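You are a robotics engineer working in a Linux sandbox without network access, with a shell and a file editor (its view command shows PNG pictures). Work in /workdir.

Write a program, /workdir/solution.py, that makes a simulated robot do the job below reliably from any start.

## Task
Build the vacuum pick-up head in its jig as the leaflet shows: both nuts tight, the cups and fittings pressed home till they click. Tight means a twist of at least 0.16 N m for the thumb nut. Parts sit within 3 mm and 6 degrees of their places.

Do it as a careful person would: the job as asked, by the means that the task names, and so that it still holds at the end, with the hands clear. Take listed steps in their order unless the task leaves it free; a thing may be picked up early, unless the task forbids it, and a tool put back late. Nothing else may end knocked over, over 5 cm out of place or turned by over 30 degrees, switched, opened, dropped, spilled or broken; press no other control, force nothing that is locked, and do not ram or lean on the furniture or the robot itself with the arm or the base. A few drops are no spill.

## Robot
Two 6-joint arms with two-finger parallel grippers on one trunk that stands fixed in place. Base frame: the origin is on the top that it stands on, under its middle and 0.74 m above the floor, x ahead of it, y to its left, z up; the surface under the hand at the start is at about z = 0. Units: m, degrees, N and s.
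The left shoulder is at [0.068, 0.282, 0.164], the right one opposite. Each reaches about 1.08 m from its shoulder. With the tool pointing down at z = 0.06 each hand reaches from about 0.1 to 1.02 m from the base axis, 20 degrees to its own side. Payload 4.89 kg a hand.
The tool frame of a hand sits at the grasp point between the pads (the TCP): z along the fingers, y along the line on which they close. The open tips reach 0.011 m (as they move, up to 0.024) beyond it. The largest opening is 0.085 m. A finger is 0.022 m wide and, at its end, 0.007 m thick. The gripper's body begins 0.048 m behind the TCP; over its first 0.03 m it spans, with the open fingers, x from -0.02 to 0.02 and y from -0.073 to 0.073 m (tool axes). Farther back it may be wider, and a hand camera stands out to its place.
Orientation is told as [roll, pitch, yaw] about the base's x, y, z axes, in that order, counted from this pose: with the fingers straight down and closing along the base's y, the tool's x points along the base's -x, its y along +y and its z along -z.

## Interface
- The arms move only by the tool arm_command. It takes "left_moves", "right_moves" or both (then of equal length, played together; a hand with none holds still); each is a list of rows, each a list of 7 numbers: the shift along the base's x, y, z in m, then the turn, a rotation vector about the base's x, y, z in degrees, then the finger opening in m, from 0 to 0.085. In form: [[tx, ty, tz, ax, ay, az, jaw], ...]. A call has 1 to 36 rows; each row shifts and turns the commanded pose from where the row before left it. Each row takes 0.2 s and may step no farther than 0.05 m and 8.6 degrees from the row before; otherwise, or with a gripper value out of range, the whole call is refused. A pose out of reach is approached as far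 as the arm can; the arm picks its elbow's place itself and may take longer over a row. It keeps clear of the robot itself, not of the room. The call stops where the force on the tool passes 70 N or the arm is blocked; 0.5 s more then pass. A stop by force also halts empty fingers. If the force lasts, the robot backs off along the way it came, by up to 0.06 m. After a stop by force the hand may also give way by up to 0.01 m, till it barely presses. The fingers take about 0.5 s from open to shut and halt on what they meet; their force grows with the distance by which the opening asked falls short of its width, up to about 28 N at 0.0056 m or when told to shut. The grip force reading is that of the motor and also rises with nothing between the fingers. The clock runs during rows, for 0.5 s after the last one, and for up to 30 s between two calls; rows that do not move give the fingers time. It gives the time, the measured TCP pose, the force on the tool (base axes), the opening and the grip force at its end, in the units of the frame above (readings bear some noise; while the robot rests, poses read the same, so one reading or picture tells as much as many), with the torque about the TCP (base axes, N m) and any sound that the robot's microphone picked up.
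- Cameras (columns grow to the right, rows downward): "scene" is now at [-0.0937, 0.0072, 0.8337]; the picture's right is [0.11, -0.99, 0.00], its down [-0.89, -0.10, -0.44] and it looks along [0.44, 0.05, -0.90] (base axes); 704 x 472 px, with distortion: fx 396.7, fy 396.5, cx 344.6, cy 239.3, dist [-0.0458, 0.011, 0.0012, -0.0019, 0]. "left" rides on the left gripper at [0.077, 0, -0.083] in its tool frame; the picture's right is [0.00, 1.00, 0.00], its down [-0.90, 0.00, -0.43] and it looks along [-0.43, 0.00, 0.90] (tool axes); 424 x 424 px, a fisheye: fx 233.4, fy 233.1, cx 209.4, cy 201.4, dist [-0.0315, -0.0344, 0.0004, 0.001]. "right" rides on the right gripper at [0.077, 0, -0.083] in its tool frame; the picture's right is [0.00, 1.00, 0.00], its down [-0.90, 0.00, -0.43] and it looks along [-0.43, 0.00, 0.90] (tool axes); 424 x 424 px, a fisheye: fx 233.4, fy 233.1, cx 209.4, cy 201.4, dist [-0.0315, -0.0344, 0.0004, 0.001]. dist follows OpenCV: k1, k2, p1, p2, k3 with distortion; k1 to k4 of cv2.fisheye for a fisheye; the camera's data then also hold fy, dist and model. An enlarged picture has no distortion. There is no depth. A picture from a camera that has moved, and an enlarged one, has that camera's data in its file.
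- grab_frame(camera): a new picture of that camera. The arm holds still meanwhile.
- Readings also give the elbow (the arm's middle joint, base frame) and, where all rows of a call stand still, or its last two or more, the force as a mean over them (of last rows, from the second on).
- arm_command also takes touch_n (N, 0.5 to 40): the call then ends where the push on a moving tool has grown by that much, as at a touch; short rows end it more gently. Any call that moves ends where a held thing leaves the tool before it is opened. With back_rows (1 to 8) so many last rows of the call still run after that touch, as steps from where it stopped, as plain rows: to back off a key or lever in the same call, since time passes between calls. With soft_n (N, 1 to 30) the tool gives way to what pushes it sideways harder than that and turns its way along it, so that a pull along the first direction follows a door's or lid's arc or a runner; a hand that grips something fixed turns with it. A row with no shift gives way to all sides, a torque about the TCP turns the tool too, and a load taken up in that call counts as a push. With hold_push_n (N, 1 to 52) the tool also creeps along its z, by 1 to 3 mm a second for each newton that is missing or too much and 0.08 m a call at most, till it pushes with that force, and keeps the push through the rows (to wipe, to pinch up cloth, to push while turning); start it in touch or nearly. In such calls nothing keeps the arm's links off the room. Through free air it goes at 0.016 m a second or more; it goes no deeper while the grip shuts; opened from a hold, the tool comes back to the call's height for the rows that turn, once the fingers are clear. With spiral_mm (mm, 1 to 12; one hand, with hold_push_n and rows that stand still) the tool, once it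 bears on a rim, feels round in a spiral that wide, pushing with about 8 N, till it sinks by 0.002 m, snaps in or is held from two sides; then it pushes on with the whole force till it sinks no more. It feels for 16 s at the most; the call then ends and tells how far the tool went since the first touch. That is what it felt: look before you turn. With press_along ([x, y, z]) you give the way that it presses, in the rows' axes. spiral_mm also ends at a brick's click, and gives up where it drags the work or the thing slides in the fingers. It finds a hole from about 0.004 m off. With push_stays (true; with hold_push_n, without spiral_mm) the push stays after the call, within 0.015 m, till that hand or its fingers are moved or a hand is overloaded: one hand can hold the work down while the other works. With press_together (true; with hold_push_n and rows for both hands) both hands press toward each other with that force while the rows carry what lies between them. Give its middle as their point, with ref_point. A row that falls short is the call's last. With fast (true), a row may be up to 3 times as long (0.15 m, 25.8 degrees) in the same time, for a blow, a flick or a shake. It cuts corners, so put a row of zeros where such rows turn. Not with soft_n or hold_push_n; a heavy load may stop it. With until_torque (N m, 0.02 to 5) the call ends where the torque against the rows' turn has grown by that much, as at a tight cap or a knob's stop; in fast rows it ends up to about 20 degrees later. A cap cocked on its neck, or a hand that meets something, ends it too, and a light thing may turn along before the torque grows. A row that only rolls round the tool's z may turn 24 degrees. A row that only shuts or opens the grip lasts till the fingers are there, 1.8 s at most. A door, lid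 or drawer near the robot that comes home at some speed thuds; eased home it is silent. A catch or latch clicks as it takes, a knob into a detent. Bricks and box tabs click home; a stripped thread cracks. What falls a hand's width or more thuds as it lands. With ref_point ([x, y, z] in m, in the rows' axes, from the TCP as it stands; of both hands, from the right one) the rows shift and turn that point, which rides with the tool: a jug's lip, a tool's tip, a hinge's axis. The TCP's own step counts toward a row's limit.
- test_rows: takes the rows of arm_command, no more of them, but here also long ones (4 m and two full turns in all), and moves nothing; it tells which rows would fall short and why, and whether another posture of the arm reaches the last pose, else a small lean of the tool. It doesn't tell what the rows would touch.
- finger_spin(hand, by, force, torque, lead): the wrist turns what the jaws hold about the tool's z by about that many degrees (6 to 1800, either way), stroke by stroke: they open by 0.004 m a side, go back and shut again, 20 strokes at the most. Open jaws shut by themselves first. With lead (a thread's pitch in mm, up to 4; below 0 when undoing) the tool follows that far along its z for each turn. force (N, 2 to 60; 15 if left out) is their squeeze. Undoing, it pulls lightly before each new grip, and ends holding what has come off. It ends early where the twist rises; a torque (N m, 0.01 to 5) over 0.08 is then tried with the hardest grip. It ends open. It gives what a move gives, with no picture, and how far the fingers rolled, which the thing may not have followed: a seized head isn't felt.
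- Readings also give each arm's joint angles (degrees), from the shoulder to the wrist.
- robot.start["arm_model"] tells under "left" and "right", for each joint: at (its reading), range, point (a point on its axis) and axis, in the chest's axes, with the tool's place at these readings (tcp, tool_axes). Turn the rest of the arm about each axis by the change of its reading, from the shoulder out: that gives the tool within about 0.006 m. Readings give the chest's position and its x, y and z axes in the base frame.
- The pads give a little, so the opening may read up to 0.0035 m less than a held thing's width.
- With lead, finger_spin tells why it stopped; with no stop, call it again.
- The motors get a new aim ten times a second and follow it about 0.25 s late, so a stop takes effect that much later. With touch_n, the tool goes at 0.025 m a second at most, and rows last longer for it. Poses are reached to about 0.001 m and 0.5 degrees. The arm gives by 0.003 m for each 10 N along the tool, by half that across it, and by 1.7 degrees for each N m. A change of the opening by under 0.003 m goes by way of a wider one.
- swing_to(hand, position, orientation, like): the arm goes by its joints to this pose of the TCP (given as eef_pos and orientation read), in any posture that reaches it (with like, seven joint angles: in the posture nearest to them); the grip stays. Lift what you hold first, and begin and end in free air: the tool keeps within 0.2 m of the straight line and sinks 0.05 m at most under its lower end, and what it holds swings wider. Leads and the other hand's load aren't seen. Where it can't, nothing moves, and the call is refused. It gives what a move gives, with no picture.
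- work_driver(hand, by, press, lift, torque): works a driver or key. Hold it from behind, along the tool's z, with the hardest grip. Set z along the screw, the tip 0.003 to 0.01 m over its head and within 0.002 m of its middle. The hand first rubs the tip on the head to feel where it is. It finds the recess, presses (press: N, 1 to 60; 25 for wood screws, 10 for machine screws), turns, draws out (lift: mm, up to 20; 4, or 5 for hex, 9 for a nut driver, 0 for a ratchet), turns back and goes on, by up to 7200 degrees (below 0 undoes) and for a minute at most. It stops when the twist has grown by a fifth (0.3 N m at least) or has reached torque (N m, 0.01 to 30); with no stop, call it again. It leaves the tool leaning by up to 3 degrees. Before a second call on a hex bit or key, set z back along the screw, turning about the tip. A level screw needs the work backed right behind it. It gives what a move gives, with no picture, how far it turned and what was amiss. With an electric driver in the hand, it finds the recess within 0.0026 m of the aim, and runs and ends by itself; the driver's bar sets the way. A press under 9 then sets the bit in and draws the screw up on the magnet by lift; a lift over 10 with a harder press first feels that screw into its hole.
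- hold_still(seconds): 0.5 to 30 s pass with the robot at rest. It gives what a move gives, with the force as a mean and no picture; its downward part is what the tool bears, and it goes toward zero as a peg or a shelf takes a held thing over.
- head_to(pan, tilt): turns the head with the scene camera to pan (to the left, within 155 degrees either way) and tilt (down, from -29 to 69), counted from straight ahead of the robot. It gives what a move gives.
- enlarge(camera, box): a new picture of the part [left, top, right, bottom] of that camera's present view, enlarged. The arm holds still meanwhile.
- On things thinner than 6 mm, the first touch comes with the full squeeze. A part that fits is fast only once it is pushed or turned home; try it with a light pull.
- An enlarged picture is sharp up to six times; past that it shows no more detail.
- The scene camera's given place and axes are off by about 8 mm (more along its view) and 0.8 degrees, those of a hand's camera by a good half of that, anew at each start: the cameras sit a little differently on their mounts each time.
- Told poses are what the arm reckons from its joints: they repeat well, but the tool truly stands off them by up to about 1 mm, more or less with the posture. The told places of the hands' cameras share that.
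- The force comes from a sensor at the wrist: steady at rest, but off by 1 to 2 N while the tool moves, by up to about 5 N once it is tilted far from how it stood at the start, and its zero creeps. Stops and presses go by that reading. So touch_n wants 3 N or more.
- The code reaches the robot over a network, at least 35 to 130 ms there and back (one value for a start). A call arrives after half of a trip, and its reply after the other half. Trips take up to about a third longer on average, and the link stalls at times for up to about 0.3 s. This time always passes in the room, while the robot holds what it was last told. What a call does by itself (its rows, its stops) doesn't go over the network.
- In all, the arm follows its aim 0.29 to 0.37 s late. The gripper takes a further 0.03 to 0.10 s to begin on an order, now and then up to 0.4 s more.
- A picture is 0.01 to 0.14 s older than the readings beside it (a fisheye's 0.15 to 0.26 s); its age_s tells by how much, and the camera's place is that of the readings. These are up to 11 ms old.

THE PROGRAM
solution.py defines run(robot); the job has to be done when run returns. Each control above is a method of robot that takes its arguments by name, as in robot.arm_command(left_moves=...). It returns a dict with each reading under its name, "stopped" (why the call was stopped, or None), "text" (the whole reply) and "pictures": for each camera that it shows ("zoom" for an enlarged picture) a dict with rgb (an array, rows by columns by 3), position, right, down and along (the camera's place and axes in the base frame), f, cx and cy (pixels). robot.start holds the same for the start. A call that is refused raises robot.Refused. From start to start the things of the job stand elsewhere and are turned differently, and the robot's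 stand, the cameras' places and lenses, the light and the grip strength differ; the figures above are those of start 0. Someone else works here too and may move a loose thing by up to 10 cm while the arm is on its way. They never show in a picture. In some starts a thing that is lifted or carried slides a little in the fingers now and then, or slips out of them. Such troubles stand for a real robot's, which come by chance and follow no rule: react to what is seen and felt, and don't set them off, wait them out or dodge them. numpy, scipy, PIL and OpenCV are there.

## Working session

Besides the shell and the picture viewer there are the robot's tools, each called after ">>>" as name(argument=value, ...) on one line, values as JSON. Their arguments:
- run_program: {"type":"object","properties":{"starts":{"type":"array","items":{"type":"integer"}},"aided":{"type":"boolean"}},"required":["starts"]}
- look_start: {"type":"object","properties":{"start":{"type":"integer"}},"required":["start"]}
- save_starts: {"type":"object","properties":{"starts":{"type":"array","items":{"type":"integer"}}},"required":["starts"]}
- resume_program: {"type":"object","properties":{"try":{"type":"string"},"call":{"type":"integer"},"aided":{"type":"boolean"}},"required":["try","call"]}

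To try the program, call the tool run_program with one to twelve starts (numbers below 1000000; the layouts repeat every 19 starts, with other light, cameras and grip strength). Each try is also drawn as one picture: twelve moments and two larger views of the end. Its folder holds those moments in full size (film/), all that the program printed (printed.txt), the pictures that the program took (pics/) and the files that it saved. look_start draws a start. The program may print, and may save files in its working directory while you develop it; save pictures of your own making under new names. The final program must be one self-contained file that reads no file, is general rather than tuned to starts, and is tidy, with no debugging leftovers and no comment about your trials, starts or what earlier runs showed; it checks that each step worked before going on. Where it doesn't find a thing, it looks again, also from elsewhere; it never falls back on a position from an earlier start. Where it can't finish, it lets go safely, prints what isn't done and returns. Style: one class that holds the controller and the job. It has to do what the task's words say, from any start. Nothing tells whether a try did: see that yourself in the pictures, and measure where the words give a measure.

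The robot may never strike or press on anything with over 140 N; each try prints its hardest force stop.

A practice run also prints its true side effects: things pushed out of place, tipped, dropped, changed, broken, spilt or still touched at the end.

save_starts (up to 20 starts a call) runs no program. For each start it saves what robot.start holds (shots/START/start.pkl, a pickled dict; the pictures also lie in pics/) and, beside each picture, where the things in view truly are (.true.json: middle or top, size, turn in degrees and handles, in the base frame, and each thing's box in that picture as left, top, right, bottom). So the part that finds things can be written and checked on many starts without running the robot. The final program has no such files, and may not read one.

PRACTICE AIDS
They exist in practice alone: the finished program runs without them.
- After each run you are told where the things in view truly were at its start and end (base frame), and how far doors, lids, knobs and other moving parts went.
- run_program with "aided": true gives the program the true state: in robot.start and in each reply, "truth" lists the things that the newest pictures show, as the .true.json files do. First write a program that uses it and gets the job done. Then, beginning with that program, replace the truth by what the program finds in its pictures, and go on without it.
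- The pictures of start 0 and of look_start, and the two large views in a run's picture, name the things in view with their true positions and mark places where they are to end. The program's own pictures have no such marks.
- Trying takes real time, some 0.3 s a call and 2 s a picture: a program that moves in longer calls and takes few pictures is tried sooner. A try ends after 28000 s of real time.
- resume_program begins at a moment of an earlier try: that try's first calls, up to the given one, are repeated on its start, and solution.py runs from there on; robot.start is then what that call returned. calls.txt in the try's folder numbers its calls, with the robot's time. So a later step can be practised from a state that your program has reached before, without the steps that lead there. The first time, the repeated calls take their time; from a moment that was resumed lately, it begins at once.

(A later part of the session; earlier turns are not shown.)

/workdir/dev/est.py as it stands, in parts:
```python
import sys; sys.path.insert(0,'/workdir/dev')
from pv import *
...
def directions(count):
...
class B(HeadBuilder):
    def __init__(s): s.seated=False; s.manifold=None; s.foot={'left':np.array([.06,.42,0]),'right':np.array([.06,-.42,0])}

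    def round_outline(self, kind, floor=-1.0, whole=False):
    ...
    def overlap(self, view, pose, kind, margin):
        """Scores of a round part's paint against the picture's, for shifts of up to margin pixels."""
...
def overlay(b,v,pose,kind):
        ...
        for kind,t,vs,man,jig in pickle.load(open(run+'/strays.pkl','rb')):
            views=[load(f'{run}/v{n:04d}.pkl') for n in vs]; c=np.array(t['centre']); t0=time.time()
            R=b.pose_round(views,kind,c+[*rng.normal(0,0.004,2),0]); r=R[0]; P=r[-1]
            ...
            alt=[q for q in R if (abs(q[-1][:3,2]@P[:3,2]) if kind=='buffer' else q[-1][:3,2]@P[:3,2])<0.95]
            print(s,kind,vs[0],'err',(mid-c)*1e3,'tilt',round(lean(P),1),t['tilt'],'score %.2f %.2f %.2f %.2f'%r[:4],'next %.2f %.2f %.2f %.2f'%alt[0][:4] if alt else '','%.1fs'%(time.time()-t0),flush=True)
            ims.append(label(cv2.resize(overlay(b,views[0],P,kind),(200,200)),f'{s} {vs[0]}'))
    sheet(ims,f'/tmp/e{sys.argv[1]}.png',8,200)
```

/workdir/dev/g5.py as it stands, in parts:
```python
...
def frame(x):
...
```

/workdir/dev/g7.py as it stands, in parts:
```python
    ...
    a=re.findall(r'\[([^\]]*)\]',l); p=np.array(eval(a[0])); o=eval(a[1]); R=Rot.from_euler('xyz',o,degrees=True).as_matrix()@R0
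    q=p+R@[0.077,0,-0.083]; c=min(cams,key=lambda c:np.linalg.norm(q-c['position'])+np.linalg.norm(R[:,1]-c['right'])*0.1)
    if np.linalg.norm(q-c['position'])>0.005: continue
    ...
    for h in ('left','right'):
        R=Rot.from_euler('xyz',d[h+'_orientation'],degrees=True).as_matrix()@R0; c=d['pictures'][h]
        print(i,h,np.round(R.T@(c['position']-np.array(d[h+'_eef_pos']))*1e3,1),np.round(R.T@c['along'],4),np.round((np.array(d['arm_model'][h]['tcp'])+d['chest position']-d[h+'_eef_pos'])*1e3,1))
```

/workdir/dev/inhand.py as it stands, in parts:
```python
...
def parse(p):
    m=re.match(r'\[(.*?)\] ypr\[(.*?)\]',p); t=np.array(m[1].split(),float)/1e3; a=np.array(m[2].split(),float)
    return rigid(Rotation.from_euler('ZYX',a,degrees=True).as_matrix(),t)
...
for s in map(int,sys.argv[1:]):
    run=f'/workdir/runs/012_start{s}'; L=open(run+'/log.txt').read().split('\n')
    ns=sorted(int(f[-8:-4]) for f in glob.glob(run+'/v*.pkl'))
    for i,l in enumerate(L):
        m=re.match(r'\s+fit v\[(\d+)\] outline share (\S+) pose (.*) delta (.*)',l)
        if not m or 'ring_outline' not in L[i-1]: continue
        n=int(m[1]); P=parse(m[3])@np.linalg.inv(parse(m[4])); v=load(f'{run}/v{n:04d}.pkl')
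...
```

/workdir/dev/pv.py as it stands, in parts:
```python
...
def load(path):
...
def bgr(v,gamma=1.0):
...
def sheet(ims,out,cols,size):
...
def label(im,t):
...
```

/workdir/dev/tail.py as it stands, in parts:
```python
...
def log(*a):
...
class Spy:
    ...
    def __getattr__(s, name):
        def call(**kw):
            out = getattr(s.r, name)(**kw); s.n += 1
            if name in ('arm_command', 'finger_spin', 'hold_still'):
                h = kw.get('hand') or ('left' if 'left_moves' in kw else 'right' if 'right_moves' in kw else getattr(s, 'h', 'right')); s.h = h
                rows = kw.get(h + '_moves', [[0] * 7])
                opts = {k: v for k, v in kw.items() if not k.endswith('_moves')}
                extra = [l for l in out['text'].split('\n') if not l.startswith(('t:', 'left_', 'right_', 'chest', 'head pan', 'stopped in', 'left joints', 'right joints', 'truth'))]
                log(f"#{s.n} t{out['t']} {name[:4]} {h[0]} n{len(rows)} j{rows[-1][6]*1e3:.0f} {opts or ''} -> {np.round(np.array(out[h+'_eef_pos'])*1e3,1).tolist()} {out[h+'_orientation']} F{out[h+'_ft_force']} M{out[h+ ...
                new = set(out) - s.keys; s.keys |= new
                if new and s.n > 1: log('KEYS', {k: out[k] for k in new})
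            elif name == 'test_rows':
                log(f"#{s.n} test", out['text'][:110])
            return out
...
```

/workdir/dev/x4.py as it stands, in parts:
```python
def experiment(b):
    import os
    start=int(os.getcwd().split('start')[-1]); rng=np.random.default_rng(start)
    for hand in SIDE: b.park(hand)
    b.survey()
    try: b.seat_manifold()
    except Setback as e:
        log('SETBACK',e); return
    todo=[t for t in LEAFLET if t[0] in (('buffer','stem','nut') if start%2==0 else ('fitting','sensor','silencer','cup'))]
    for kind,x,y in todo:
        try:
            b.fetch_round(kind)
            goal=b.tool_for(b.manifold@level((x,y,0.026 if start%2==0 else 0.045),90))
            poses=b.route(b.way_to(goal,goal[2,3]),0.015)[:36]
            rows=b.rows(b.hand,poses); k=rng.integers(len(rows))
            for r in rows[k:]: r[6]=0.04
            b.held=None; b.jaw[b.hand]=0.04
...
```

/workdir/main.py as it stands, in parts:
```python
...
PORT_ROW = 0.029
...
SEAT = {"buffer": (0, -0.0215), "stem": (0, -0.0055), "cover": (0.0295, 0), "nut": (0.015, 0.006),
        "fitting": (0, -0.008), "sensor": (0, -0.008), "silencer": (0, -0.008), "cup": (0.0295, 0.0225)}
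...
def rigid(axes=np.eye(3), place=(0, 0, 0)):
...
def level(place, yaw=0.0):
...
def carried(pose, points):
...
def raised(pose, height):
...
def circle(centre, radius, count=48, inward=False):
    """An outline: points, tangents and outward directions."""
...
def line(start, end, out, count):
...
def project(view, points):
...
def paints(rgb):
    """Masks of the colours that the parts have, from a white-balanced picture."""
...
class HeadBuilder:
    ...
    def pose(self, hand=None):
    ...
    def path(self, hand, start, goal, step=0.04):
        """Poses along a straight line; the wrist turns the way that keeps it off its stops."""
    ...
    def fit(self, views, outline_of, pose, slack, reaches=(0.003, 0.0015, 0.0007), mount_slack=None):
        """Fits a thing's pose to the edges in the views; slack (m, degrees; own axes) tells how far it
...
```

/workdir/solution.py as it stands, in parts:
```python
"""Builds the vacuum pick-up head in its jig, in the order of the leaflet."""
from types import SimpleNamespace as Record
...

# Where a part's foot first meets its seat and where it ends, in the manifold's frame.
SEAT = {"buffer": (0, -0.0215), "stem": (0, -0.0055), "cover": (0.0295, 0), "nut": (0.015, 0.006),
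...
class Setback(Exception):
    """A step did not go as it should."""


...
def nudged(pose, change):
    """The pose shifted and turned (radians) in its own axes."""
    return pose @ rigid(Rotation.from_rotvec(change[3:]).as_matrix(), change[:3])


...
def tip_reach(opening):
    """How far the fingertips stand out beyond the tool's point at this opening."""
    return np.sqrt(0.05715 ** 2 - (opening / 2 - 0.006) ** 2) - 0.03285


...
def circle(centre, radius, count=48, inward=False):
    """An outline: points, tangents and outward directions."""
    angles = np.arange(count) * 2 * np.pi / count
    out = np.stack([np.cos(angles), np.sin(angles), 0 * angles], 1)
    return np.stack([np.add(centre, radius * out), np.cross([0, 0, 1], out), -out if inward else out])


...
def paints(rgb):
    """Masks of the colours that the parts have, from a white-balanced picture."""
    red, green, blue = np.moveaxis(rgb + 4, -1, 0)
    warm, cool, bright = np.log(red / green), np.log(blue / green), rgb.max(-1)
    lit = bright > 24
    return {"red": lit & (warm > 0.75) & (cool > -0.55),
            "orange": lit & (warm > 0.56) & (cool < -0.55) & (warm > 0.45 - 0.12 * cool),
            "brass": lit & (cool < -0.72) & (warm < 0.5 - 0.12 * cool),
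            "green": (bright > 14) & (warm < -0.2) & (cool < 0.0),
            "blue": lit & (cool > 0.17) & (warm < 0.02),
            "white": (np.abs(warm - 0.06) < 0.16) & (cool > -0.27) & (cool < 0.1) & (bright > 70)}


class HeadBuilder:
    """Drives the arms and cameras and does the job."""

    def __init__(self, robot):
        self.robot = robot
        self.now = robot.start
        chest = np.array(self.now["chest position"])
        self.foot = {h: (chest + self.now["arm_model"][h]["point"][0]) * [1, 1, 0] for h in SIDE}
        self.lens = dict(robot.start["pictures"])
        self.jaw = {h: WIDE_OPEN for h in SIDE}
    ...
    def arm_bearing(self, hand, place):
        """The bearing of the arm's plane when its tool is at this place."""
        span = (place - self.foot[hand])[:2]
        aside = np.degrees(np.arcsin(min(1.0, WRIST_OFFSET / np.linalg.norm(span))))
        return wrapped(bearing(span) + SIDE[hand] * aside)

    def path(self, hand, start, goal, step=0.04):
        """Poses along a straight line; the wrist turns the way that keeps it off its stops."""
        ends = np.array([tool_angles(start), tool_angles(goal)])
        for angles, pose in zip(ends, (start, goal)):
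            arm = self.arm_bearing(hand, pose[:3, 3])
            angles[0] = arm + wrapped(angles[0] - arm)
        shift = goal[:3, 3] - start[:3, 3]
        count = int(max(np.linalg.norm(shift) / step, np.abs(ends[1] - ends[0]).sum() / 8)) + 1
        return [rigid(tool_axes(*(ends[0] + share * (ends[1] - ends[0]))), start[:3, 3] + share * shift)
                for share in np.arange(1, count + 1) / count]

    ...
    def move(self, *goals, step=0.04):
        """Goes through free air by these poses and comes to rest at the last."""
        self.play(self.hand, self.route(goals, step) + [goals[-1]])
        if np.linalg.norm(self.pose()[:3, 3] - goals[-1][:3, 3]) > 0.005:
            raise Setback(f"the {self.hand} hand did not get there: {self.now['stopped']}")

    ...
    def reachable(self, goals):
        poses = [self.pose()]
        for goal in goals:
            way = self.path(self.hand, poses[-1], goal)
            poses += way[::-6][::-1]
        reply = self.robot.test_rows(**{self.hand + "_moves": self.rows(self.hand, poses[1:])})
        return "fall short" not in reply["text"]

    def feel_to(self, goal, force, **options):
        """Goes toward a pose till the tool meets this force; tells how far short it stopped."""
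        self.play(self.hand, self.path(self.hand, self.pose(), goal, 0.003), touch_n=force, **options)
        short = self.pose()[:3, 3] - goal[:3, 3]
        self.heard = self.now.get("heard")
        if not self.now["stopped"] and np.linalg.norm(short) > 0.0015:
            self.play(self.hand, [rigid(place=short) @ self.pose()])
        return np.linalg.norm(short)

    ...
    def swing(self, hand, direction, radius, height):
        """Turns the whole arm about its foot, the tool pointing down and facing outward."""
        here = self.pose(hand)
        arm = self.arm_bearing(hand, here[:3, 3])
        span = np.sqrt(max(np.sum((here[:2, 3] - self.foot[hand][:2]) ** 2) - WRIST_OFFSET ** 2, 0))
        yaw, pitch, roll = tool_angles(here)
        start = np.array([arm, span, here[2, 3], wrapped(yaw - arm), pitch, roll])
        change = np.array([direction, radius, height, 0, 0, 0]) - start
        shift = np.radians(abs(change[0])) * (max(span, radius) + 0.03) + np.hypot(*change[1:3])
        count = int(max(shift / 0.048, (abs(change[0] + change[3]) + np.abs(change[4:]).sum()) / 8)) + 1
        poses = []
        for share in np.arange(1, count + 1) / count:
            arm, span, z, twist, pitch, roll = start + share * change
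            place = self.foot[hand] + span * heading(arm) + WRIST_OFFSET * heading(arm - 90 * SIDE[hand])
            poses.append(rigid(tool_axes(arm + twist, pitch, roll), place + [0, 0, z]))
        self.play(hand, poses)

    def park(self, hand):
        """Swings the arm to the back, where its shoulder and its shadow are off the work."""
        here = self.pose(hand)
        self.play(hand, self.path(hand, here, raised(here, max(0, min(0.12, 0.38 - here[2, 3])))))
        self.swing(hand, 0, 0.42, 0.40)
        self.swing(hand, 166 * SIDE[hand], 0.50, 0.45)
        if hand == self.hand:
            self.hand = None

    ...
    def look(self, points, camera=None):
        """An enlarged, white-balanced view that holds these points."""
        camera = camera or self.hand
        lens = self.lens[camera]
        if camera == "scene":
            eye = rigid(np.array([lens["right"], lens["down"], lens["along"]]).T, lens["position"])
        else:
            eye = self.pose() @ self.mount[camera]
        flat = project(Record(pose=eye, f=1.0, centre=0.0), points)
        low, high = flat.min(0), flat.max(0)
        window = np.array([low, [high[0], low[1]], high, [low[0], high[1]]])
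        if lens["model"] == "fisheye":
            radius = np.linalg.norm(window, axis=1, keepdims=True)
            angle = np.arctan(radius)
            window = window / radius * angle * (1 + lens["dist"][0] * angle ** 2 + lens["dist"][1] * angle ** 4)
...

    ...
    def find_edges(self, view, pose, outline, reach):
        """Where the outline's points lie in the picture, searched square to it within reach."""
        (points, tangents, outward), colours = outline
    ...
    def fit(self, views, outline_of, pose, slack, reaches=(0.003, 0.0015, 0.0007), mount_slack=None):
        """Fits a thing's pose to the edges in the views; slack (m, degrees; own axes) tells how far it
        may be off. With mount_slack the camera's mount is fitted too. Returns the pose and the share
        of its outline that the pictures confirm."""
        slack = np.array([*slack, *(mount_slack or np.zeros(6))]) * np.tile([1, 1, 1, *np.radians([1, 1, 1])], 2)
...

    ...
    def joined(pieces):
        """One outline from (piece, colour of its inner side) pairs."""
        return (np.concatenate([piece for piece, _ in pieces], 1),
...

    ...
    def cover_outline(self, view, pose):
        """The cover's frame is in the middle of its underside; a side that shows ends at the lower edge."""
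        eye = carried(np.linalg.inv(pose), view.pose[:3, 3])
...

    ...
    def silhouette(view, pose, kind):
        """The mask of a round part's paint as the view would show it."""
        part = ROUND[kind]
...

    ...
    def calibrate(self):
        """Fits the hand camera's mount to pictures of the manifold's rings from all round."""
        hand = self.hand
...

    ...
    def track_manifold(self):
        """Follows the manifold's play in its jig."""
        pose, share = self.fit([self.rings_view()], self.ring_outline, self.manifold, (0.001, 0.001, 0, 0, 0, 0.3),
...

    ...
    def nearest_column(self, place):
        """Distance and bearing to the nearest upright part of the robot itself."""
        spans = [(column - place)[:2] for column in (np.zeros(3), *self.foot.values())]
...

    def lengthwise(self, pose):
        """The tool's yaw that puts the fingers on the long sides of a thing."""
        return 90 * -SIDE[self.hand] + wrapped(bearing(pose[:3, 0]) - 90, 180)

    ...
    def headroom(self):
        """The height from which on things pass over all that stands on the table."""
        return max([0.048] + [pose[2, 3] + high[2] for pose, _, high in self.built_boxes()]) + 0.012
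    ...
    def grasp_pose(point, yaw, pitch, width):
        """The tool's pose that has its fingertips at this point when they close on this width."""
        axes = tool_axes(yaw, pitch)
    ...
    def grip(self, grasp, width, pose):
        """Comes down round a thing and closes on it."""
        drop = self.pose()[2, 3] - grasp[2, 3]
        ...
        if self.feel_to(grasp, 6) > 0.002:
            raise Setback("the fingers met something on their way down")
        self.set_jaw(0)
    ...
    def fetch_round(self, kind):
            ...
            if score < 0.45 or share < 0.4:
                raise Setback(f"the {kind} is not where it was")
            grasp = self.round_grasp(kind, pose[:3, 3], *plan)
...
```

```bash
cd /workdir; cat > dev/sits.py <<'E'
import sys; sys.path.insert(0,'/workdir/dev')
from est import *
import re,glob,os
b=B()
def parse(p):
    m=re.match(r'\[(.*?)\] ypr\[(.*?)\]',p); t=np.array(m[1].split(),float)/1e3; a=np.array(m[2].split(),float)
    return rigid(Rotation.from_euler('ZYX',a,degrees=True).as_matrix(),t)
ims=[]
for s in map(int,sys.argv[1:]):
    run=f'/workdir/runs/012_start{s}'; L=open(run+'/log.txt').read().split('\n')
    ns=sorted(int(f[-8:-4]) for f in glob.glob(run+'/v*.pkl'))
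    for i,l in enumerate(L):
        if l.startswith('STEP'): kind,x=l.split()[1:3]; x=float(x)
        m=re.match(r'\s+fit v\[(\d+)\] outline share (\S+) pose (.*) delta (.*)',l)
        if not m or 'ring_outline' not in L[i-1]: continue
        M=parse(re.match(r'.* pose (.*) delta',L[i-1])[1]); n=int(m[1])
        if ns.index(n)+1>=len(ns): continue
        n=ns[ns.index(n)+1]; v=load(f'{run}/v{n:04d}.pkl')
        y=PORT_ROW if kind in('fitting','sensor','silencer') else 0
        P=M@level((x,y,SEAT[kind][1]))
        res=[]
        for dz in (0,-0.005,0.005):
            P0=raised(P,dz)
            if kind=='buffer':
                d=np.array([(u,w,0) for u in np.arange(-.006,.0061,.001) for w in np.arange(-.006,.0061,.001) if np.hypot(u,w)<.006])
                pts=carried(P0,d+(0,0,0.016)); eye=v.pose[:3,3]; rim=pts+(eye-pts)*((M[2,3]-pts[:,2])/(eye[2]-pts[:,2]))[:,None]
                vis=np.linalg.norm((rim-P0[:3,3])[:,:2],axis=1)<0.0065
                px=np.round(project(v,pts[vis])).astype(int); a=v.paints['red'][px[:,1],px[:,0]].mean()
                px=np.round(project(v,carried(M,circle((x,0,0),0.009)[0]))).astype(int); c=v.paints['red'][px[:,1],px[:,0]].mean()
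                res.append('%.2f %.2f'%(a,c))
            else:
                Q,sh=b.fit([v],b.round_outline(kind,M[2,3]+0.001,True),P0,(0.0005,0.0005,0.002,0,0,0),(0.002,0.001,0.0007))
                res.append('dz %.1f sh %.2f ov %.2f'%((Q[2,3]-P0[2,3])*1e3,sh,b.overlap(v,Q,kind,0)[0,0]))
        print(s,kind,n,' | '.join(res))
        if s==int(sys.argv[1]): ims.append(label(cv2.resize(overlay(b,v,P,kind),(260,260)),f'{s} {n}'))
sheet(ims,f'/tmp/e{sys.argv[1]}.png',6,260)
E
(OMP_NUM_THREADS=1 python3 dev/sits.py 1 3 2 > /tmp/o1 2>&1 &  OMP_NUM_THREADS=1 python3 dev/sits.py 5 8 7 > /tmp/o2 2>&1; wait); cat /tmp/o1 /tmp/o2 | sort -k2,2 -s
```

```text
1 buffer 103 1.00 0.00 | 1.00 0.00 | 0.69 0.00
1 buffer 121 1.00 0.00 | 1.00 0.00 | 0.95 0.00
1 buffer 139 1.00 0.00 | 1.00 0.00 | 0.93 0.00
1 buffer 157 1.00 0.00 | 1.00 0.00 | 0.92 0.00
3 buffer 72 1.00 0.00 | 1.00 0.00 | 1.00 0.00
3 buffer 92 1.00 0.00 | 1.00 0.00 | 0.99 0.00
3 buffer 112 1.00 0.00 | 1.00 0.00 | 1.00 0.00
3 buffer 132 1.00 0.00 | 1.00 0.00 | 1.00 0.00
2 buffer 71 1.00 0.00 | 1.00 0.00 | 0.86 0.00
2 buffer 91 1.00 0.00 | 1.00 0.00 | 0.89 0.00
2 buffer 136 1.00 0.31 | 1.00 0.31 | 1.00 0.31
2 buffer 158 0.96 0.00 | 1.00 0.00 | 0.70 0.00
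5 buffer 70 1.00 0.00 | 1.00 0.00 | 0.93 0.00
5 buffer 88 1.00 0.00 | 1.00 0.00 | 0.94 0.00
5 buffer 108 1.00 0.00 | 1.00 0.00 | 0.94 0.00
5 buffer 128 1.00 0.00 | 1.00 0.00 | 0.96 0.00
8 buffer 72 1.00 0.00 | 1.00 0.00 | 0.90 0.00
8 buffer 92 1.00 0.00 | 1.00 0.00 | 0.92 0.00
8 buffer 112 1.00 0.00 | 1.00 0.00 | 1.00 0.00
8 buffer 132 1.00 0.00 | 1.00 0.00 | 0.98 0.00
7 buffer 117 0.55 0.31 | 0.31 0.31 | 0.72 0.31
1 cup 419 dz 2.3 sh 0.75 ov 0.96 | dz 7.1 sh 0.75 ov 0.96 | dz -2.5 sh 0.75 ov 0.96
1 cup 440 dz 2.4 sh 0.83 ov 0.94 | dz 7.2 sh 0.84 ov 0.94 | dz -2.4 sh 0.83 ov 0.94
1 cup 461 dz 2.2 sh 0.82 ov 0.95 | dz 7.0 sh 0.84 ov 0.94 | dz -2.6 sh 0.82 ov 0.95
1 cup 480 dz 2.0 sh 0.82 ov 0.96 | dz 6.8 sh 0.83 ov 0.95 | dz -2.8 sh 0.81 ov 0.96
3 cup 392 dz 3.0 sh 0.79 ov 0.95 | dz 7.8 sh 0.79 ov 0.95 | dz -1.7 sh 0.79 ov 0.96
3 cup 411 dz 3.2 sh 0.81 ov 0.95 | dz 8.0 sh 0.81 ov 0.95 | dz -1.6 sh 0.80 ov 0.95
3 cup 432 dz 2.7 sh 0.83 ov 0.95 | dz 7.5 sh 0.82 ov 0.95 | dz -2.1 sh 0.82 ov 0.95
3 cup 451 dz 2.4 sh 0.81 ov 0.96 | dz 7.1 sh 0.82 ov 0.95 | dz -2.4 sh 0.81 ov 0.96
5 cup 406 dz 2.3 sh 0.74 ov 0.95 | dz 7.1 sh 0.75 ov 0.95 | dz -2.4 sh 0.78 ov 0.96
5 cup 428 dz 2.9 sh 0.76 ov 0.94 | dz 1.7 sh 0.48 ov 0.64 | dz -1.8 sh 0.77 ov 0.95
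5 cup 449 dz 2.4 sh 0.78 ov 0.94 | dz 7.2 sh 0.78 ov 0.93 | dz -2.4 sh 0.78 ov 0.94
5 cup 470 dz 2.5 sh 0.76 ov 0.95 | dz 1.5 sh 0.46 ov 0.66 | dz -2.4 sh 0.76 ov 0.95
8 cup 400 dz 2.3 sh 0.77 ov 0.96 | dz 7.1 sh 0.78 ov 0.96 | dz -2.5 sh 0.76 ov 0.96
8 cup 422 dz 2.7 sh 0.77 ov 0.95 | dz 7.5 sh 0.77 ov 0.95 | dz -2.1 sh 0.79 ov 0.95
8 cup 443 dz 2.5 sh 0.82 ov 0.95 | dz 1.3 sh 0.45 ov 0.64 | dz -2.2 sh 0.80 ov 0.95
8 cup 465 dz 2.7 sh 0.79 ov 0.95 | dz 7.3 sh 0.80 ov 0.95 | dz -2.1 sh 0.79 ov 0.96
1 fitting 337 dz -0.1 sh 0.75 ov 0.75 | dz -2.1 sh 0.41 ov 0.31 | dz -4.8 sh 0.76 ov 0.74
1 fitting 356 dz -0.2 sh 0.70 ov 0.74 | dz -2.4 sh 0.42 ov 0.30 | dz -4.7 sh 0.71 ov 0.74
3 fitting 314 dz -0.1 sh 0.66 ov 0.72 | dz 4.4 sh 0.66 ov 0.73 | dz -4.5 sh 0.69 ov 0.72
3 fitting 333 dz -0.3 sh 0.68 ov 0.72 | dz 4.2 sh 0.68 ov 0.73 | dz -4.9 sh 0.68 ov 0.72
5 fitting 321 dz 0.1 sh 0.71 ov 0.74 | dz -1.8 sh 0.45 ov 0.29 | dz -4.4 sh 0.74 ov 0.73
5 fitting 342 dz -0.1 sh 0.75 ov 0.74 | dz -2.0 sh 0.47 ov 0.29 | dz -4.6 sh 0.74 ov 0.74
8 fitting 316 dz -0.2 sh 0.76 ov 0.75 | dz -2.2 sh 0.44 ov 0.30 | dz -4.9 sh 0.74 ov 0.75
8 fitting 336 dz -0.4 sh 0.76 ov 0.75 | dz 4.2 sh 0.75 ov 0.76 | dz -5.0 sh 0.75 ov 0.74
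1 nut 275 dz -0.4 sh 0.57 ov 0.77 | dz 3.8 sh 0.55 ov 0.77 | dz -5.7 sh 0.64 ov 0.77
1 nut 297 dz 0.4 sh 0.57 ov 0.74 | dz 4.8 sh 0.59 ov 0.74 | dz -4.3 sh 0.56 ov 0.74
3 nut 252 dz 0.1 sh 0.56 ov 0.77 | dz 4.7 sh 0.57 ov 0.77 | dz -4.7 sh 0.56 ov 0.77
3 nut 274 dz -0.2 sh 0.56 ov 0.74 | dz 4.3 sh 0.55 ov 0.75 | dz -5.0 sh 0.56 ov 0.74
5 nut 242 dz -0.7 sh 0.59 ov 0.76 | dz 3.6 sh 0.58 ov 0.77 | dz -5.5 sh 0.64 ov 0.76
5 nut 264 dz 0.5 sh 0.57 ov 0.77 | dz 4.9 sh 0.58 ov 0.78 | dz -4.5 sh 0.61 ov 0.77
8 nut 252 dz 0.2 sh 0.58 ov 0.82 | dz 4.8 sh 0.61 ov 0.83 | dz -4.6 sh 0.62 ov 0.82
8 nut 274 dz 0.8 sh 0.63 ov 0.83 | dz 5.5 sh 0.62 ov 0.84 | dz -4.0 sh 0.64 ov 0.83
1 sensor 375 dz -0.6 sh 0.85 ov 0.65 | dz 4.2 sh 0.89 ov 0.65 | dz -5.3 sh 0.86 ov 0.65
3 sensor 352 dz -0.9 sh 0.90 ov 0.63 | dz 3.8 sh 0.89 ov 0.63 | dz -5.6 sh 0.89 ov 0.63
5 sensor 363 dz -0.8 sh 0.85 ov 0.65 | dz 3.8 sh 0.85 ov 0.64 | dz -5.2 sh 0.83 ov 0.65
8 sensor 357 dz -0.5 sh 0.83 ov 0.65 | dz 4.1 sh 0.88 ov 0.65 | dz -5.1 sh 0.83 ov 0.65
1 silencer 396 dz 0.3 sh 0.78 ov 0.78 | dz 5.0 sh 0.77 ov 0.78 | dz -4.2 sh 0.78 ov 0.78
3 silencer 371 dz -0.1 sh 0.67 ov 0.78 | dz 4.6 sh 0.66 ov 0.78 | dz -4.7 sh 0.70 ov 0.78
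5 silencer 385 dz 0.2 sh 0.72 ov 0.76 | dz 4.8 sh 0.73 ov 0.76 | dz -4.3 sh 0.69 ov 0.76
8 silencer 378 dz 0.6 sh 0.73 ov 0.74 | dz 5.1 sh 0.71 ov 0.74 | dz -3.8 sh 0.71 ov 0.75
1 stem 175 dz -0.4 sh 0.81 ov 0.84 | dz 4.0 sh 0.82 ov 0.85 | dz -4.9 sh 0.84 ov 0.84
1 stem 195 dz -0.4 sh 0.83 ov 0.83 | dz 4.0 sh 0.81 ov 0.84 | dz -4.8 sh 0.86 ov 0.83
1 stem 213 dz -0.3 sh 0.83 ov 0.83 | dz 4.2 sh 0.85 ov 0.83 | dz -4.8 sh 0.83 ov 0.82
1 stem 233 dz 0.1 sh 0.84 ov 0.83 | dz 4.6 sh 0.85 ov 0.84 | dz -4.4 sh 0.83 ov 0.83
3 stem 152 dz -0.6 sh 0.85 ov 0.85 | dz 3.8 sh 0.85 ov 0.85 | dz -5.0 sh 0.89 ov 0.85
3 stem 173 dz -0.5 sh 0.85 ov 0.84 | dz 3.9 sh 0.84 ov 0.84 | dz -5.1 sh 0.86 ov 0.84
3 stem 193 dz -0.7 sh 0.84 ov 0.83 | dz 3.7 sh 0.83 ov 0.83 | dz -5.2 sh 0.84 ov 0.83
3 stem 213 dz -0.3 sh 0.87 ov 0.83 | dz 4.1 sh 0.85 ov 0.84 | dz -4.9 sh 0.83 ov 0.83
2 stem 178 dz -0.5 sh 0.78 ov 0.84 | dz 4.0 sh 0.76 ov 0.85 | dz -5.0 sh 0.82 ov 0.84
2 stem 198 dz -0.2 sh 0.78 ov 0.83 | dz 4.2 sh 0.78 ov 0.84 | dz -4.6 sh 0.80 ov 0.83
2 stem 214 dz -1.0 sh 0.34 ov 0.35 | dz -1.2 sh 0.35 ov 0.29 | dz 0.9 sh 0.25 ov 0.44
5 stem 146 dz -0.4 sh 0.79 ov 0.84 | dz 4.0 sh 0.77 ov 0.85 | dz -4.8 sh 0.80 ov 0.84
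5 stem 164 dz -0.3 sh 0.81 ov 0.83 | dz 4.1 sh 0.81 ov 0.83 | dz -4.7 sh 0.82 ov 0.83
5 stem 182 dz 0.1 sh 0.83 ov 0.84 | dz 4.5 sh 0.83 ov 0.84 | dz -4.2 sh 0.83 ov 0.84
5 stem 202 dz -0.6 sh 0.78 ov 0.84 | dz 3.7 sh 0.78 ov 0.84 | dz -5.2 sh 0.83 ov 0.83
8 stem 152 dz 0.2 sh 0.87 ov 0.84 | dz 4.6 sh 0.85 ov 0.84 | dz -4.2 sh 0.86 ov 0.83
8 stem 172 dz 0.1 sh 0.85 ov 0.83 | dz 4.6 sh 0.87 ov 0.84 | dz -4.3 sh 0.85 ov 0.83
8 stem 192 dz -0.7 sh 0.84 ov 0.85 | dz 3.6 sh 0.84 ov 0.85 | dz -5.3 sh 0.88 ov 0.85
8 stem 212 dz -0.0 sh 0.82 ov 0.85 | dz 4.2 sh 0.86 ov 0.86 | dz -4.5 sh 0.84 ov 0.85
```

View /tmp/e5.png

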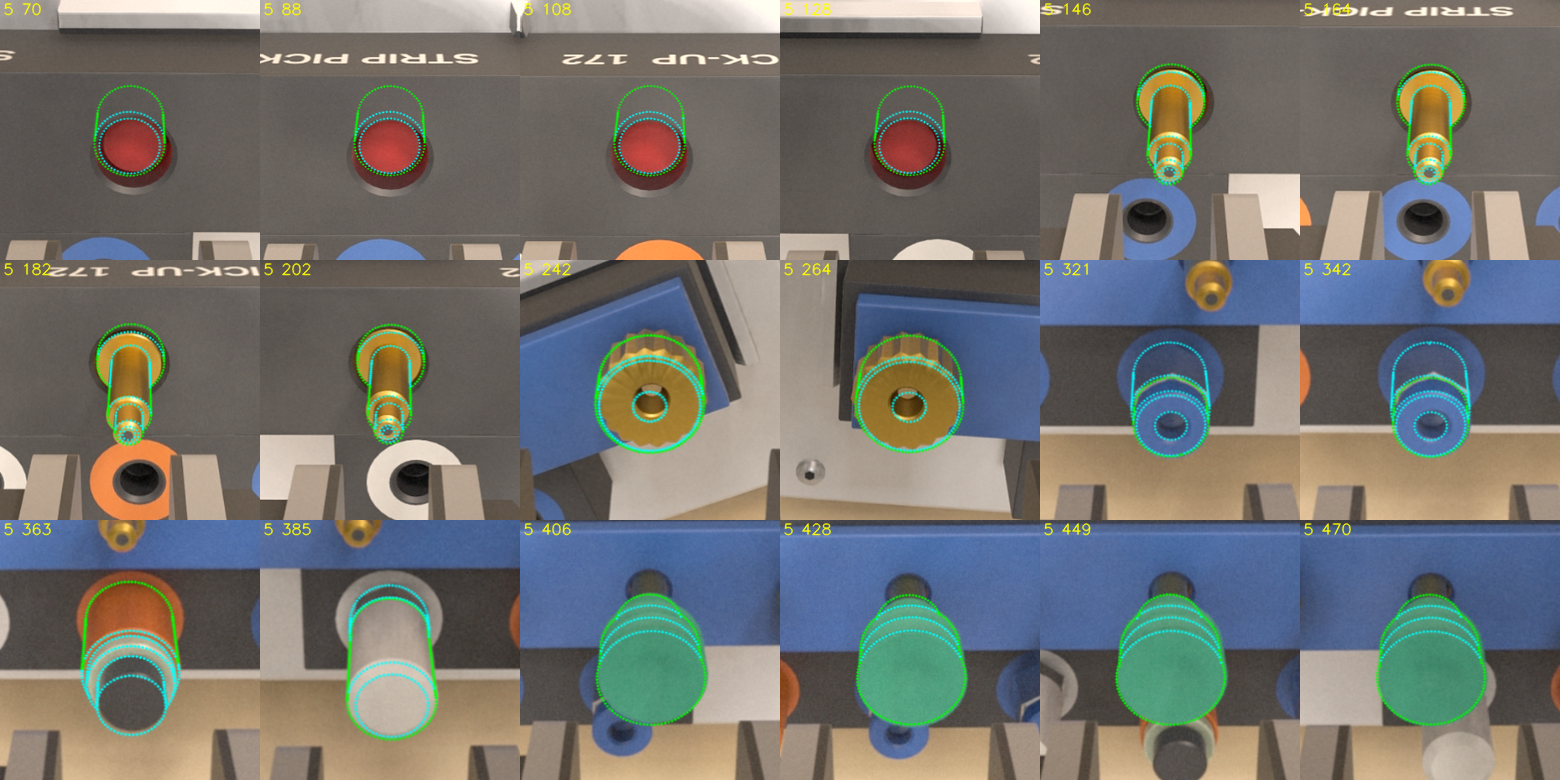

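```bash
cd /workdir; grep -n "cover_outline\|jig_outline" runs/012_start[45]/log.txt | cut -c1-200; cat > /tmp/a.py <<'E'
import sys; sys.path.insert(0,'/workdir/dev')
from est import *
import re
def parse(p):
    m=re.match(r'\[(.*?)\] ypr\[(.*?)\]',p); t=np.array(m[1].split(),float)/1e3; a=np.array(m[2].split(),float)
    return rigid(Rotation.from_euler('ZYX',a,degrees=True).as_matrix(),t)
def ortho(v,T,z,L=0.15,W=0.06,res=0.0004):
    xs=np.arange(-L,L,res); ys=np.arange(W,-W,-res); X,Y=np.meshgrid(xs,ys)
    P=carried(T,np.stack([X,Y,0*X],-1)); P[...,2]=z
    px=project(v,P).astype(np.float32)
    im=cv2.remap(bgr(v),px,None,cv2.INTER_LINEAR)
    for k in range(-14,15):
        x=int((k*0.01+L)/res); cv2.line(im,(x,0),(x,8 if k%5 else 20),(0,0,255),1)
    for k in range(-5,6):
        y=int((W-k*0.01)/res); cv2.line(im,(0,y),(8 if k%5 else 20,y),(0,0,255),1)
    return im
rows=[]
for s in (4,5):
    L=open(f'/workdir/runs/012_start{s}/log.txt').read(); ims=[]
    for name,z in (('cover',0.014),('jig',0.016)):
        m=re.search(r'fit v\[(\d+)\] %s_outline share \S+ pose (.*) delta'%name,L)
        ims.append(ortho(load(f'/workdir/runs/012_start{s}/v{int(m[1]):04d}.pkl'),parse(m[2]),z))
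    rows.append(np.hstack(ims))
f=cv2.imread('/workdir/shots/0/pics/000_scene.png'); a=cv2.resize(f[0:120,470:620],(500,400),interpolation=cv2.INTER_CUBIC)
f=cv2.imread('/workdir/shots/7/pics/000_scene.png'); c=cv2.resize(f[0:120,110:260],(500,400),interpolation=cv2.INTER_CUBIC); d=cv2.resize(f[0:120,340:490],(500,400),interpolation=cv2.INTER_CUBIC)
cv2.imwrite('/tmp/m.png',np.vstack([r[:,:1500] for r in rows]+[np.hstack([a,c,d])]))
E
python3 /tmp/a.py
```

```text
runs/012_start4/log.txt:23:   fit v[31] jig_outline share 0.85 pose [236.5 -65.1 8.0] ypr[-90.3   0.    0. ] delta [-0.5 0.0 0.0] ypr[-0.1  0.   0. ]
runs/012_start4/log.txt:203:   fit v[221] cover_outline share 1.00 pose [352.3 -350.0 14.0] ypr[-96.9   0.    0. ] delta [2.8 0.4 0.0] ypr[-0.8  0.   0. ]
runs/012_start4/log.txt:211:   fit v[229] cover_outline share 0.92 pose [225.8 -66.0 77.7] ypr[-90.7  -0.4   0.1] delta [0.1 0.3 -0.6] ypr[-0.3 -0.3 -0. ]
runs/012_start5/log.txt:23:   fit v[31] jig_outline share 0.85 pose [236.2 35.0 8.0] ypr[-89.9   0.    0. ] delta [0.3 -0.3 0.0] ypr[-0.1  0.   0. ]
runs/012_start5/log.txt:190:   fit v[204] cover_outline share 1.00 pose [404.7 -159.6 14.0] ypr[-105.2    0.     0. ] delta [1.6 -2.5 0.0] ypr[-0.6  0.   0. ]
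runs/012_start5/log.txt:198:   fit v[212] cover_outline share 0.94 pose [226.6 34.3 77.9] ypr[-89.5  -0.5  -0.2] delta [0.4 0.1 -0.0] ypr[ 0.2 -0.2 -0.1]
```

View /tmp/m.png

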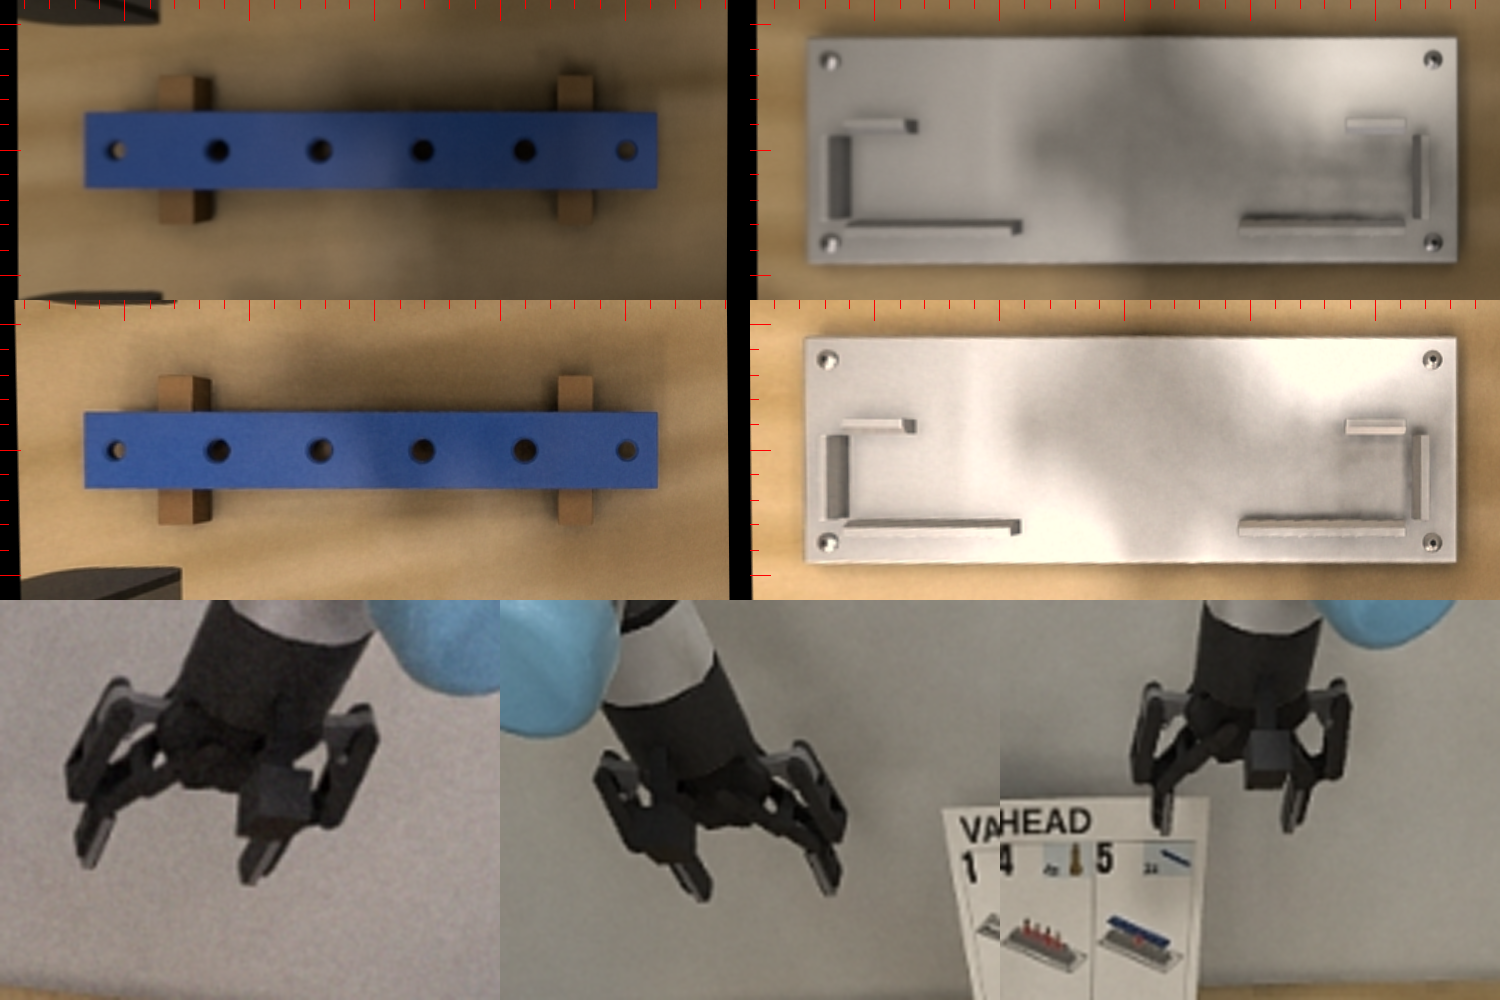

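```bash
cd /workdir; cat > main.py <<'E'
"""Builds the vacuum pick-up head in its jig, in the order of the leaflet."""
from collections import Counter
from itertools import product
from types import SimpleNamespace as Record

import cv2
import numpy as np
from scipy.optimize import least_squares
from scipy.spatial.transform import Rotation

# ---------------------------------------------------------------- the robot
SIDE = {"left": 1, "right": -1}
OTHER = {"left": "right", "right": "left"}
WRIST_OFFSET = 0.134            # how far the tool hangs beside the arm's plane
POINTING_DOWN = np.diag([-1.0, 1.0, -1.0])
CAMERA_PLACE = np.array([0.077, 0.0, -0.083])
CAMERA_AXES = Rotation.from_euler("ZX", [90, -25.48], degrees=True).as_matrix()
FINGER_HALF_WIDTH = 0.011
PAD_LENGTH = 0.0375
WIDE_OPEN = 0.085
PITCH_RANGE = (-33, 66)         # beyond these the camera or the palm comes down on the table
PATIENCE = 8                    # tries for one step of the leaflet

# ---------------------------------------------------------------- the things
# The manifold's frame: the middle of its top between the studs, x along it, y toward the ports.
BORES = (-0.06, -0.02, 0.02, 0.06)
STUDS = (-0.1, 0.1)
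PORTS = ((-0.054, "fitting"), (-0.018, "fitting"), (0.018, "sensor"), (0.054, "silencer"))
PORT_ROW = 0.029
RING_RADII = (0.011, 0.006)
COVER_SIZE = (0.224, 0.030, 0.006)
JIG_SIZE = (0.268, 0.092)
JIG_SCREW = (0.1242, 0.0375)
JIG_NEST = (0, -0.0103, 0.026)  # the manifold's place in the jig's frame
BOARD_SIZE = (0.190, 0.104)
BOARD_TOP = 0.014
BOARD_POCKETS = (0.138, 0.052)  # the span of a board's two rows of pockets
WOOD = np.array([1.0, 0.8, 0.55])

# The boxes (low corner, high corner) that things fill, in their own frames.
BOXES = {
    "manifold": [((-0.115, -0.017, -0.026), (0.115, 0.017, 0)), ((-0.072, 0.017, -0.026), (0.072, 0.041, 0))],
    "cover": [((-0.112, -0.015, 0), (0.112, 0.015, 0.006))],
    "jig": [((-0.134, -0.046, -0.008), (0.134, 0.046, 0))]
           + [((x - 0.039, -0.035, 0), (x + 0.039, 0.014, 0.010)) for x in (-0.085, 0.085)],
    "board": [((-0.095, -0.052, -BOARD_TOP), (0.095, 0.052, 0))],
    "rests": [((x - 0.009, -0.032, -0.014), (x + 0.009, 0.032, 0)) for x in (-0.08, 0.08)],
}

# Long things: height is that of the frame where the thing is laid out, window what a picture of it
# has to hold, bite the fingertips' place and width what is between them.
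LONG = {
    "jig": Record(height=0.008, window=((-0.134, -0.046, 0), (0.134, 0.046, 0))),
    "manifold": Record(height=0.026, window=((-0.065, 0.018, 0), (0.065, 0.040, 0)), bite=(0, 0.012, -0.018), width=0.058),
    "cover": Record(height=0.014, window=BOXES["cover"][0], bite=(0, 0, 0.001), width=0.030),
}

# Round parts, upright: profile and holes are (height, radius) from the foot up; painted and waist are the
# heights that have the paint and that the pads can hold; foot is the foot's height where the part is
# laid out, bite the fingertips' height on it.
STUB = [(0, 0.003), (0.001, 0.004), (0.008, 0.004)]
ROUND = {
    "buffer": Record(paint="red", foot=0.010, width=0.014, bite=0.007, painted=(0, 0.016), waist=(0.001, 0.015), holes=[],
                     profile=[(0, 0.006), (0.001, 0.007), (0.015, 0.007), (0.016, 0.006)]),
    "stem": Record(paint="brass", foot=0.010, width=0.008, bite=0.012, painted=(0, 0.035), waist=(0.012, 0.028),
                   holes=[(0.035, 0.0011)],
                   profile=[(0, 0.0062), (0.0008, 0.007), (0.005, 0.007), (0.005, 0.004), (0.028, 0.004),
                            (0.028, 0.0025), (0.0342, 0.0025), (0.035, 0.0017)]),
    "nut": Record(paint="brass", foot=0.0, width=0.022, bite=0.004, painted=(0, 0.015), waist=(0.004, 0.015),
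                  holes=[(0, 0.0033), (0.015, 0.0033)],
                  profile=[(0, 0.0075), (0.004, 0.0075), (0.004, 0.0107), (0.0145, 0.0107), (0.015, 0.010)]),
    "fitting": Record(paint="blue", foot=0.006, width=0.016, bite=0.017, painted=(0.023, 0.029), waist=(0.008, 0.023),
                      holes=[(0.029, 0.003)],
                      profile=STUB + [(0.008, 0.0075), (0.0229, 0.0075), (0.023, 0.007), (0.0284, 0.007), (0.029, 0.0064)]),
    "sensor": Record(paint="orange", foot=0.006, width=0.018, bite=0.018, painted=(0.0081, 0.030), waist=(0.008, 0.030),
                     holes=[], profile=STUB + [(0.0081, 0.009), (0.030, 0.009), (0.0301, 0.008), (0.034, 0.008),
                                               (0.034, 0.006), (0.041, 0.006)]),
    "silencer": Record(paint="white", foot=0.006, width=0.0156, bite=0.020, painted=(0.014, 0.042), waist=(0.014, 0.040),
                       holes=[], profile=STUB + [(0.008, 0.008), (0.0139, 0.008), (0.014, 0.0078), (0.0405, 0.0078),
                                                 (0.042, 0.0063)]),
    "cup": Record(paint="green", foot=0.010, width=0.0205, bite=0.008, painted=(0, 0.023), waist=(0.011, 0.023),
                  holes=[(0, 0.0042)],
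                  profile=[(0, 0.007), (0.008, 0.007), (0.0115, 0.010), (0.014, 0.008), (0.0168, 0.0101), (0.0193, 0.008),
                           (0.023, 0.0105)]),
}
for _kind, _part in ROUND.items():
    _part.length, _part.radius = np.max(_part.profile, axis=0)
    BOXES[_kind] = [((-_part.radius, -_part.radius, 0), (_part.radius, _part.radius, _part.length))]
BOARDS = (("buffer", "stem"), ("cup", "fitting", "sensor", "silencer"))

# Where a part's foot first meets its seat and where it ends, in the manifold's frame.
SEAT = {"buffer": (0, -0.0215), "stem": (0, -0.0055), "cover": (0.0295, 0), "nut": (0.015, 0.006),
        "fitting": (0, -0.008), "sensor": (0, -0.008), "silencer": (0, -0.008), "cup": (0.0295, 0.0225)}
LEAFLET = ([("manifold", 0, 0)] + [(kind, x, 0) for kind in ("buffer", "stem") for x in BORES] + [("cover", 0, 0)]
           + [("nut", x, 0) for x in STUDS] + [(kind, x, PORT_ROW) for x, kind in PORTS] + [("cup", x, 0) for x in BORES])
NUT_TORQUE = 0.25
NUT_LEAD = 1.0


class Setback(Exception):
    """A step did not go as it should."""


# ---------------------------------------------------------------- geometry
def rigid(axes=np.eye(3), place=(0, 0, 0)):
    pose = np.eye(4)
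    pose[:3, :3], pose[:3, 3] = axes, place
    return pose


def level(place, yaw=0.0, pitch=0.0):
    return rigid(Rotation.from_euler("ZY", [yaw, pitch], degrees=True).as_matrix(), place)


def tool_axes(yaw, pitch=0.0, roll=0.0):
    return Rotation.from_euler("ZYX", [yaw, pitch, roll], degrees=True).as_matrix() @ POINTING_DOWN


def tool_angles(pose):
    return Rotation.from_matrix(pose[:3, :3] @ POINTING_DOWN).as_euler("ZYX", degrees=True)


def carried(pose, points):
    return np.asarray(points) @ pose[:3, :3].T + pose[:3, 3]


def nudged(pose, change):
    """The pose shifted and turned (radians) in its own axes."""
    return pose @ rigid(Rotation.from_rotvec(change[3:]).as_matrix(), change[:3])


def raised(pose, height):
    return rigid(place=(0, 0, height)) @ pose


def lifted(tool, height):
    """A tool's pose this much higher: drawn back along its fingers if they point nearly down."""
    return rigid(place=tool[:3, 2] / tool[2, 2] * height) @ tool if tool[2, 2] < -0.9 else raised(tool, height)


def apart(first, second):
    """How far two poses are apart, in m and in degrees."""
    turn = Rotation.from_matrix(first[:3, :3].T @ second[:3, :3]).magnitude()
    return np.linalg.norm(first[:3, 3] - second[:3, 3]), np.degrees(turn)


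def span(first, second):
    """The distance between two places as seen from above."""
    return np.hypot(first[0] - second[0], first[1] - second[1])


def wrapped(angle, period=360):
    return (angle + period / 2) % period - period / 2


def bearing(vector):
    return np.degrees(np.arctan2(vector[1], vector[0]))


def heading(angle):
    return np.array([np.cos(np.radians(angle)), np.sin(np.radians(angle)), 0.0])


def lean(pose):
    return np.degrees(np.arccos(np.clip(pose[2, 2], -1, 1)))


def grid(*axes):
    return np.array(list(product(*axes)))


def corners(low, high, margin=0.0):
    return grid(*zip(np.subtract(low, margin), np.add(high, margin)))


def circle(centre, radius, count=48, inward=False):
    """An outline: points, tangents and outward directions."""
    angles = np.arange(count) * 2 * np.pi / count
    out = np.stack([np.cos(angles), np.sin(angles), 0 * angles], 1)
    return np.stack([np.add(centre, radius * out), np.cross([0, 0, 1], out), -out if inward else out])


def line(start, end, out, count):
    points = np.linspace(start, end, count)
    along = (points[-1] - points[0]) / np.linalg.norm(points[-1] - points[0])
    return np.stack([points, np.tile(along, (count, 1)), np.tile(out, (count, 1))])


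def rectangle(length, width, z=0.0):
    x, y, corner = length / 2, width / 2, 0.003
    sides = [line((corner - x, s * y, z), (x - corner, s * y, z), (0, s, 0), 70) for s in (-1, 1)]
    return sides + [line((s * x, corner - y, z), (s * x, y - corner, z), (s, 0, 0), 24) for s in (-1, 1)]


def rims(kind, pose):
    """Points on the rims of a round part."""
    return carried(pose, np.concatenate([circle((0, 0, z), r, 16)[0] for z, r in ROUND[kind].profile]))


def boxes_of(kind, pose):
    return [(pose, low, high) for low, high in BOXES[kind]]


def gaps(points, boxes):
    """The least distance from the points to each of the boxes (pose, low corner, high corner)."""
    local = [((points - pose[:3, 3]) @ pose[:3, :3], low, high) for pose, low, high in boxes]
    return np.array([np.linalg.norm(np.maximum(np.maximum(low - p, p - high), 0), axis=-1).min() for p, low, high in local])


def gap(points, boxes):
    return gaps(points, boxes).min(initial=1.0)


# ---------------------------------------------------------------- the gripper
def tip_reach(opening):
    """How far the fingertips stand out beyond the tool's point at this opening."""
    return np.sqrt(0.05715 ** 2 - (opening / 2 - 0.006) ** 2) - 0.03285


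def grasp_pose(point, yaw, pitch, width):
    """The tool's pose that has its fingertips at this point when they close on this width."""
    axes = tool_axes(yaw, pitch)
    return rigid(axes, point - axes[:, 2] * tip_reach(width))


def finger_points(opening):
    """Points on the fingers, in the tool's frame."""
    rungs = [(0.011, 0, 0), (0.011, 0.0075, 0), (0.011, 0.0075, 0.009), (0.007, 0.012, 0.0065), (0.007, 0.015, 0.011),
             (0.011, 0.0075, 0.02), (0.007, 0.015, 0.025), (0.02, 0.02, 0.04), (0.02, 0.035, 0.04)]
    tip = tip_reach(opening)
    return np.array([[x * half, side * (opening / 2 + out), tip - back]
                     for half, out, back in rungs for x in (-1, -0.5, 0, 0.5, 1) for side in (-1, 1)])


def body_points():
    """Points on the palm, the camera and the wrist, in the tool's frame."""
    palm = grid((-0.02, 0, 0.02), np.linspace(-0.073, 0.073, 13), (-0.048, -0.063, -0.078))
    camera = carried(rigid(CAMERA_AXES, CAMERA_PLACE), grid((-0.016, 0, 0.016), (-0.016, 0, 0.016), (0.002, -0.014, -0.03)))
    wrist = [circle((0, 0, -z), 0.04 if z < 0.2 else 0.06, 16)[0] for z in np.arange(0.09, 0.33, 0.02)]
    return np.concatenate([palm, camera, *wrist])


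def gripper_boxes(tool, opening):
    """What the gripper hides from its own camera."""
    tip, inner, half = tip_reach(opening) + 0.001, opening / 2 - 0.0007, FINGER_HALF_WIDTH + 0.001
    boxes = [(tool, (-0.021, -0.075, -0.12), (0.021, 0.075, -0.03))]
    for side in (tool, tool @ level((0, 0, 0), 180)):
        boxes += [(side, (-half, inner, -0.03), (half, inner + 0.010, tip)),
                  (side, (-half, inner, -0.03), (half, inner + 0.018, tip - 0.018)),
                  (side, (-0.02, inner + 0.003, -0.03), (0.02, inner + 0.035, tip - PAD_LENGTH + 0.003))]
    return boxes


BODY = body_points()
TABLE = (np.eye(4), (-1, -1, -1), (1, 1, 0))
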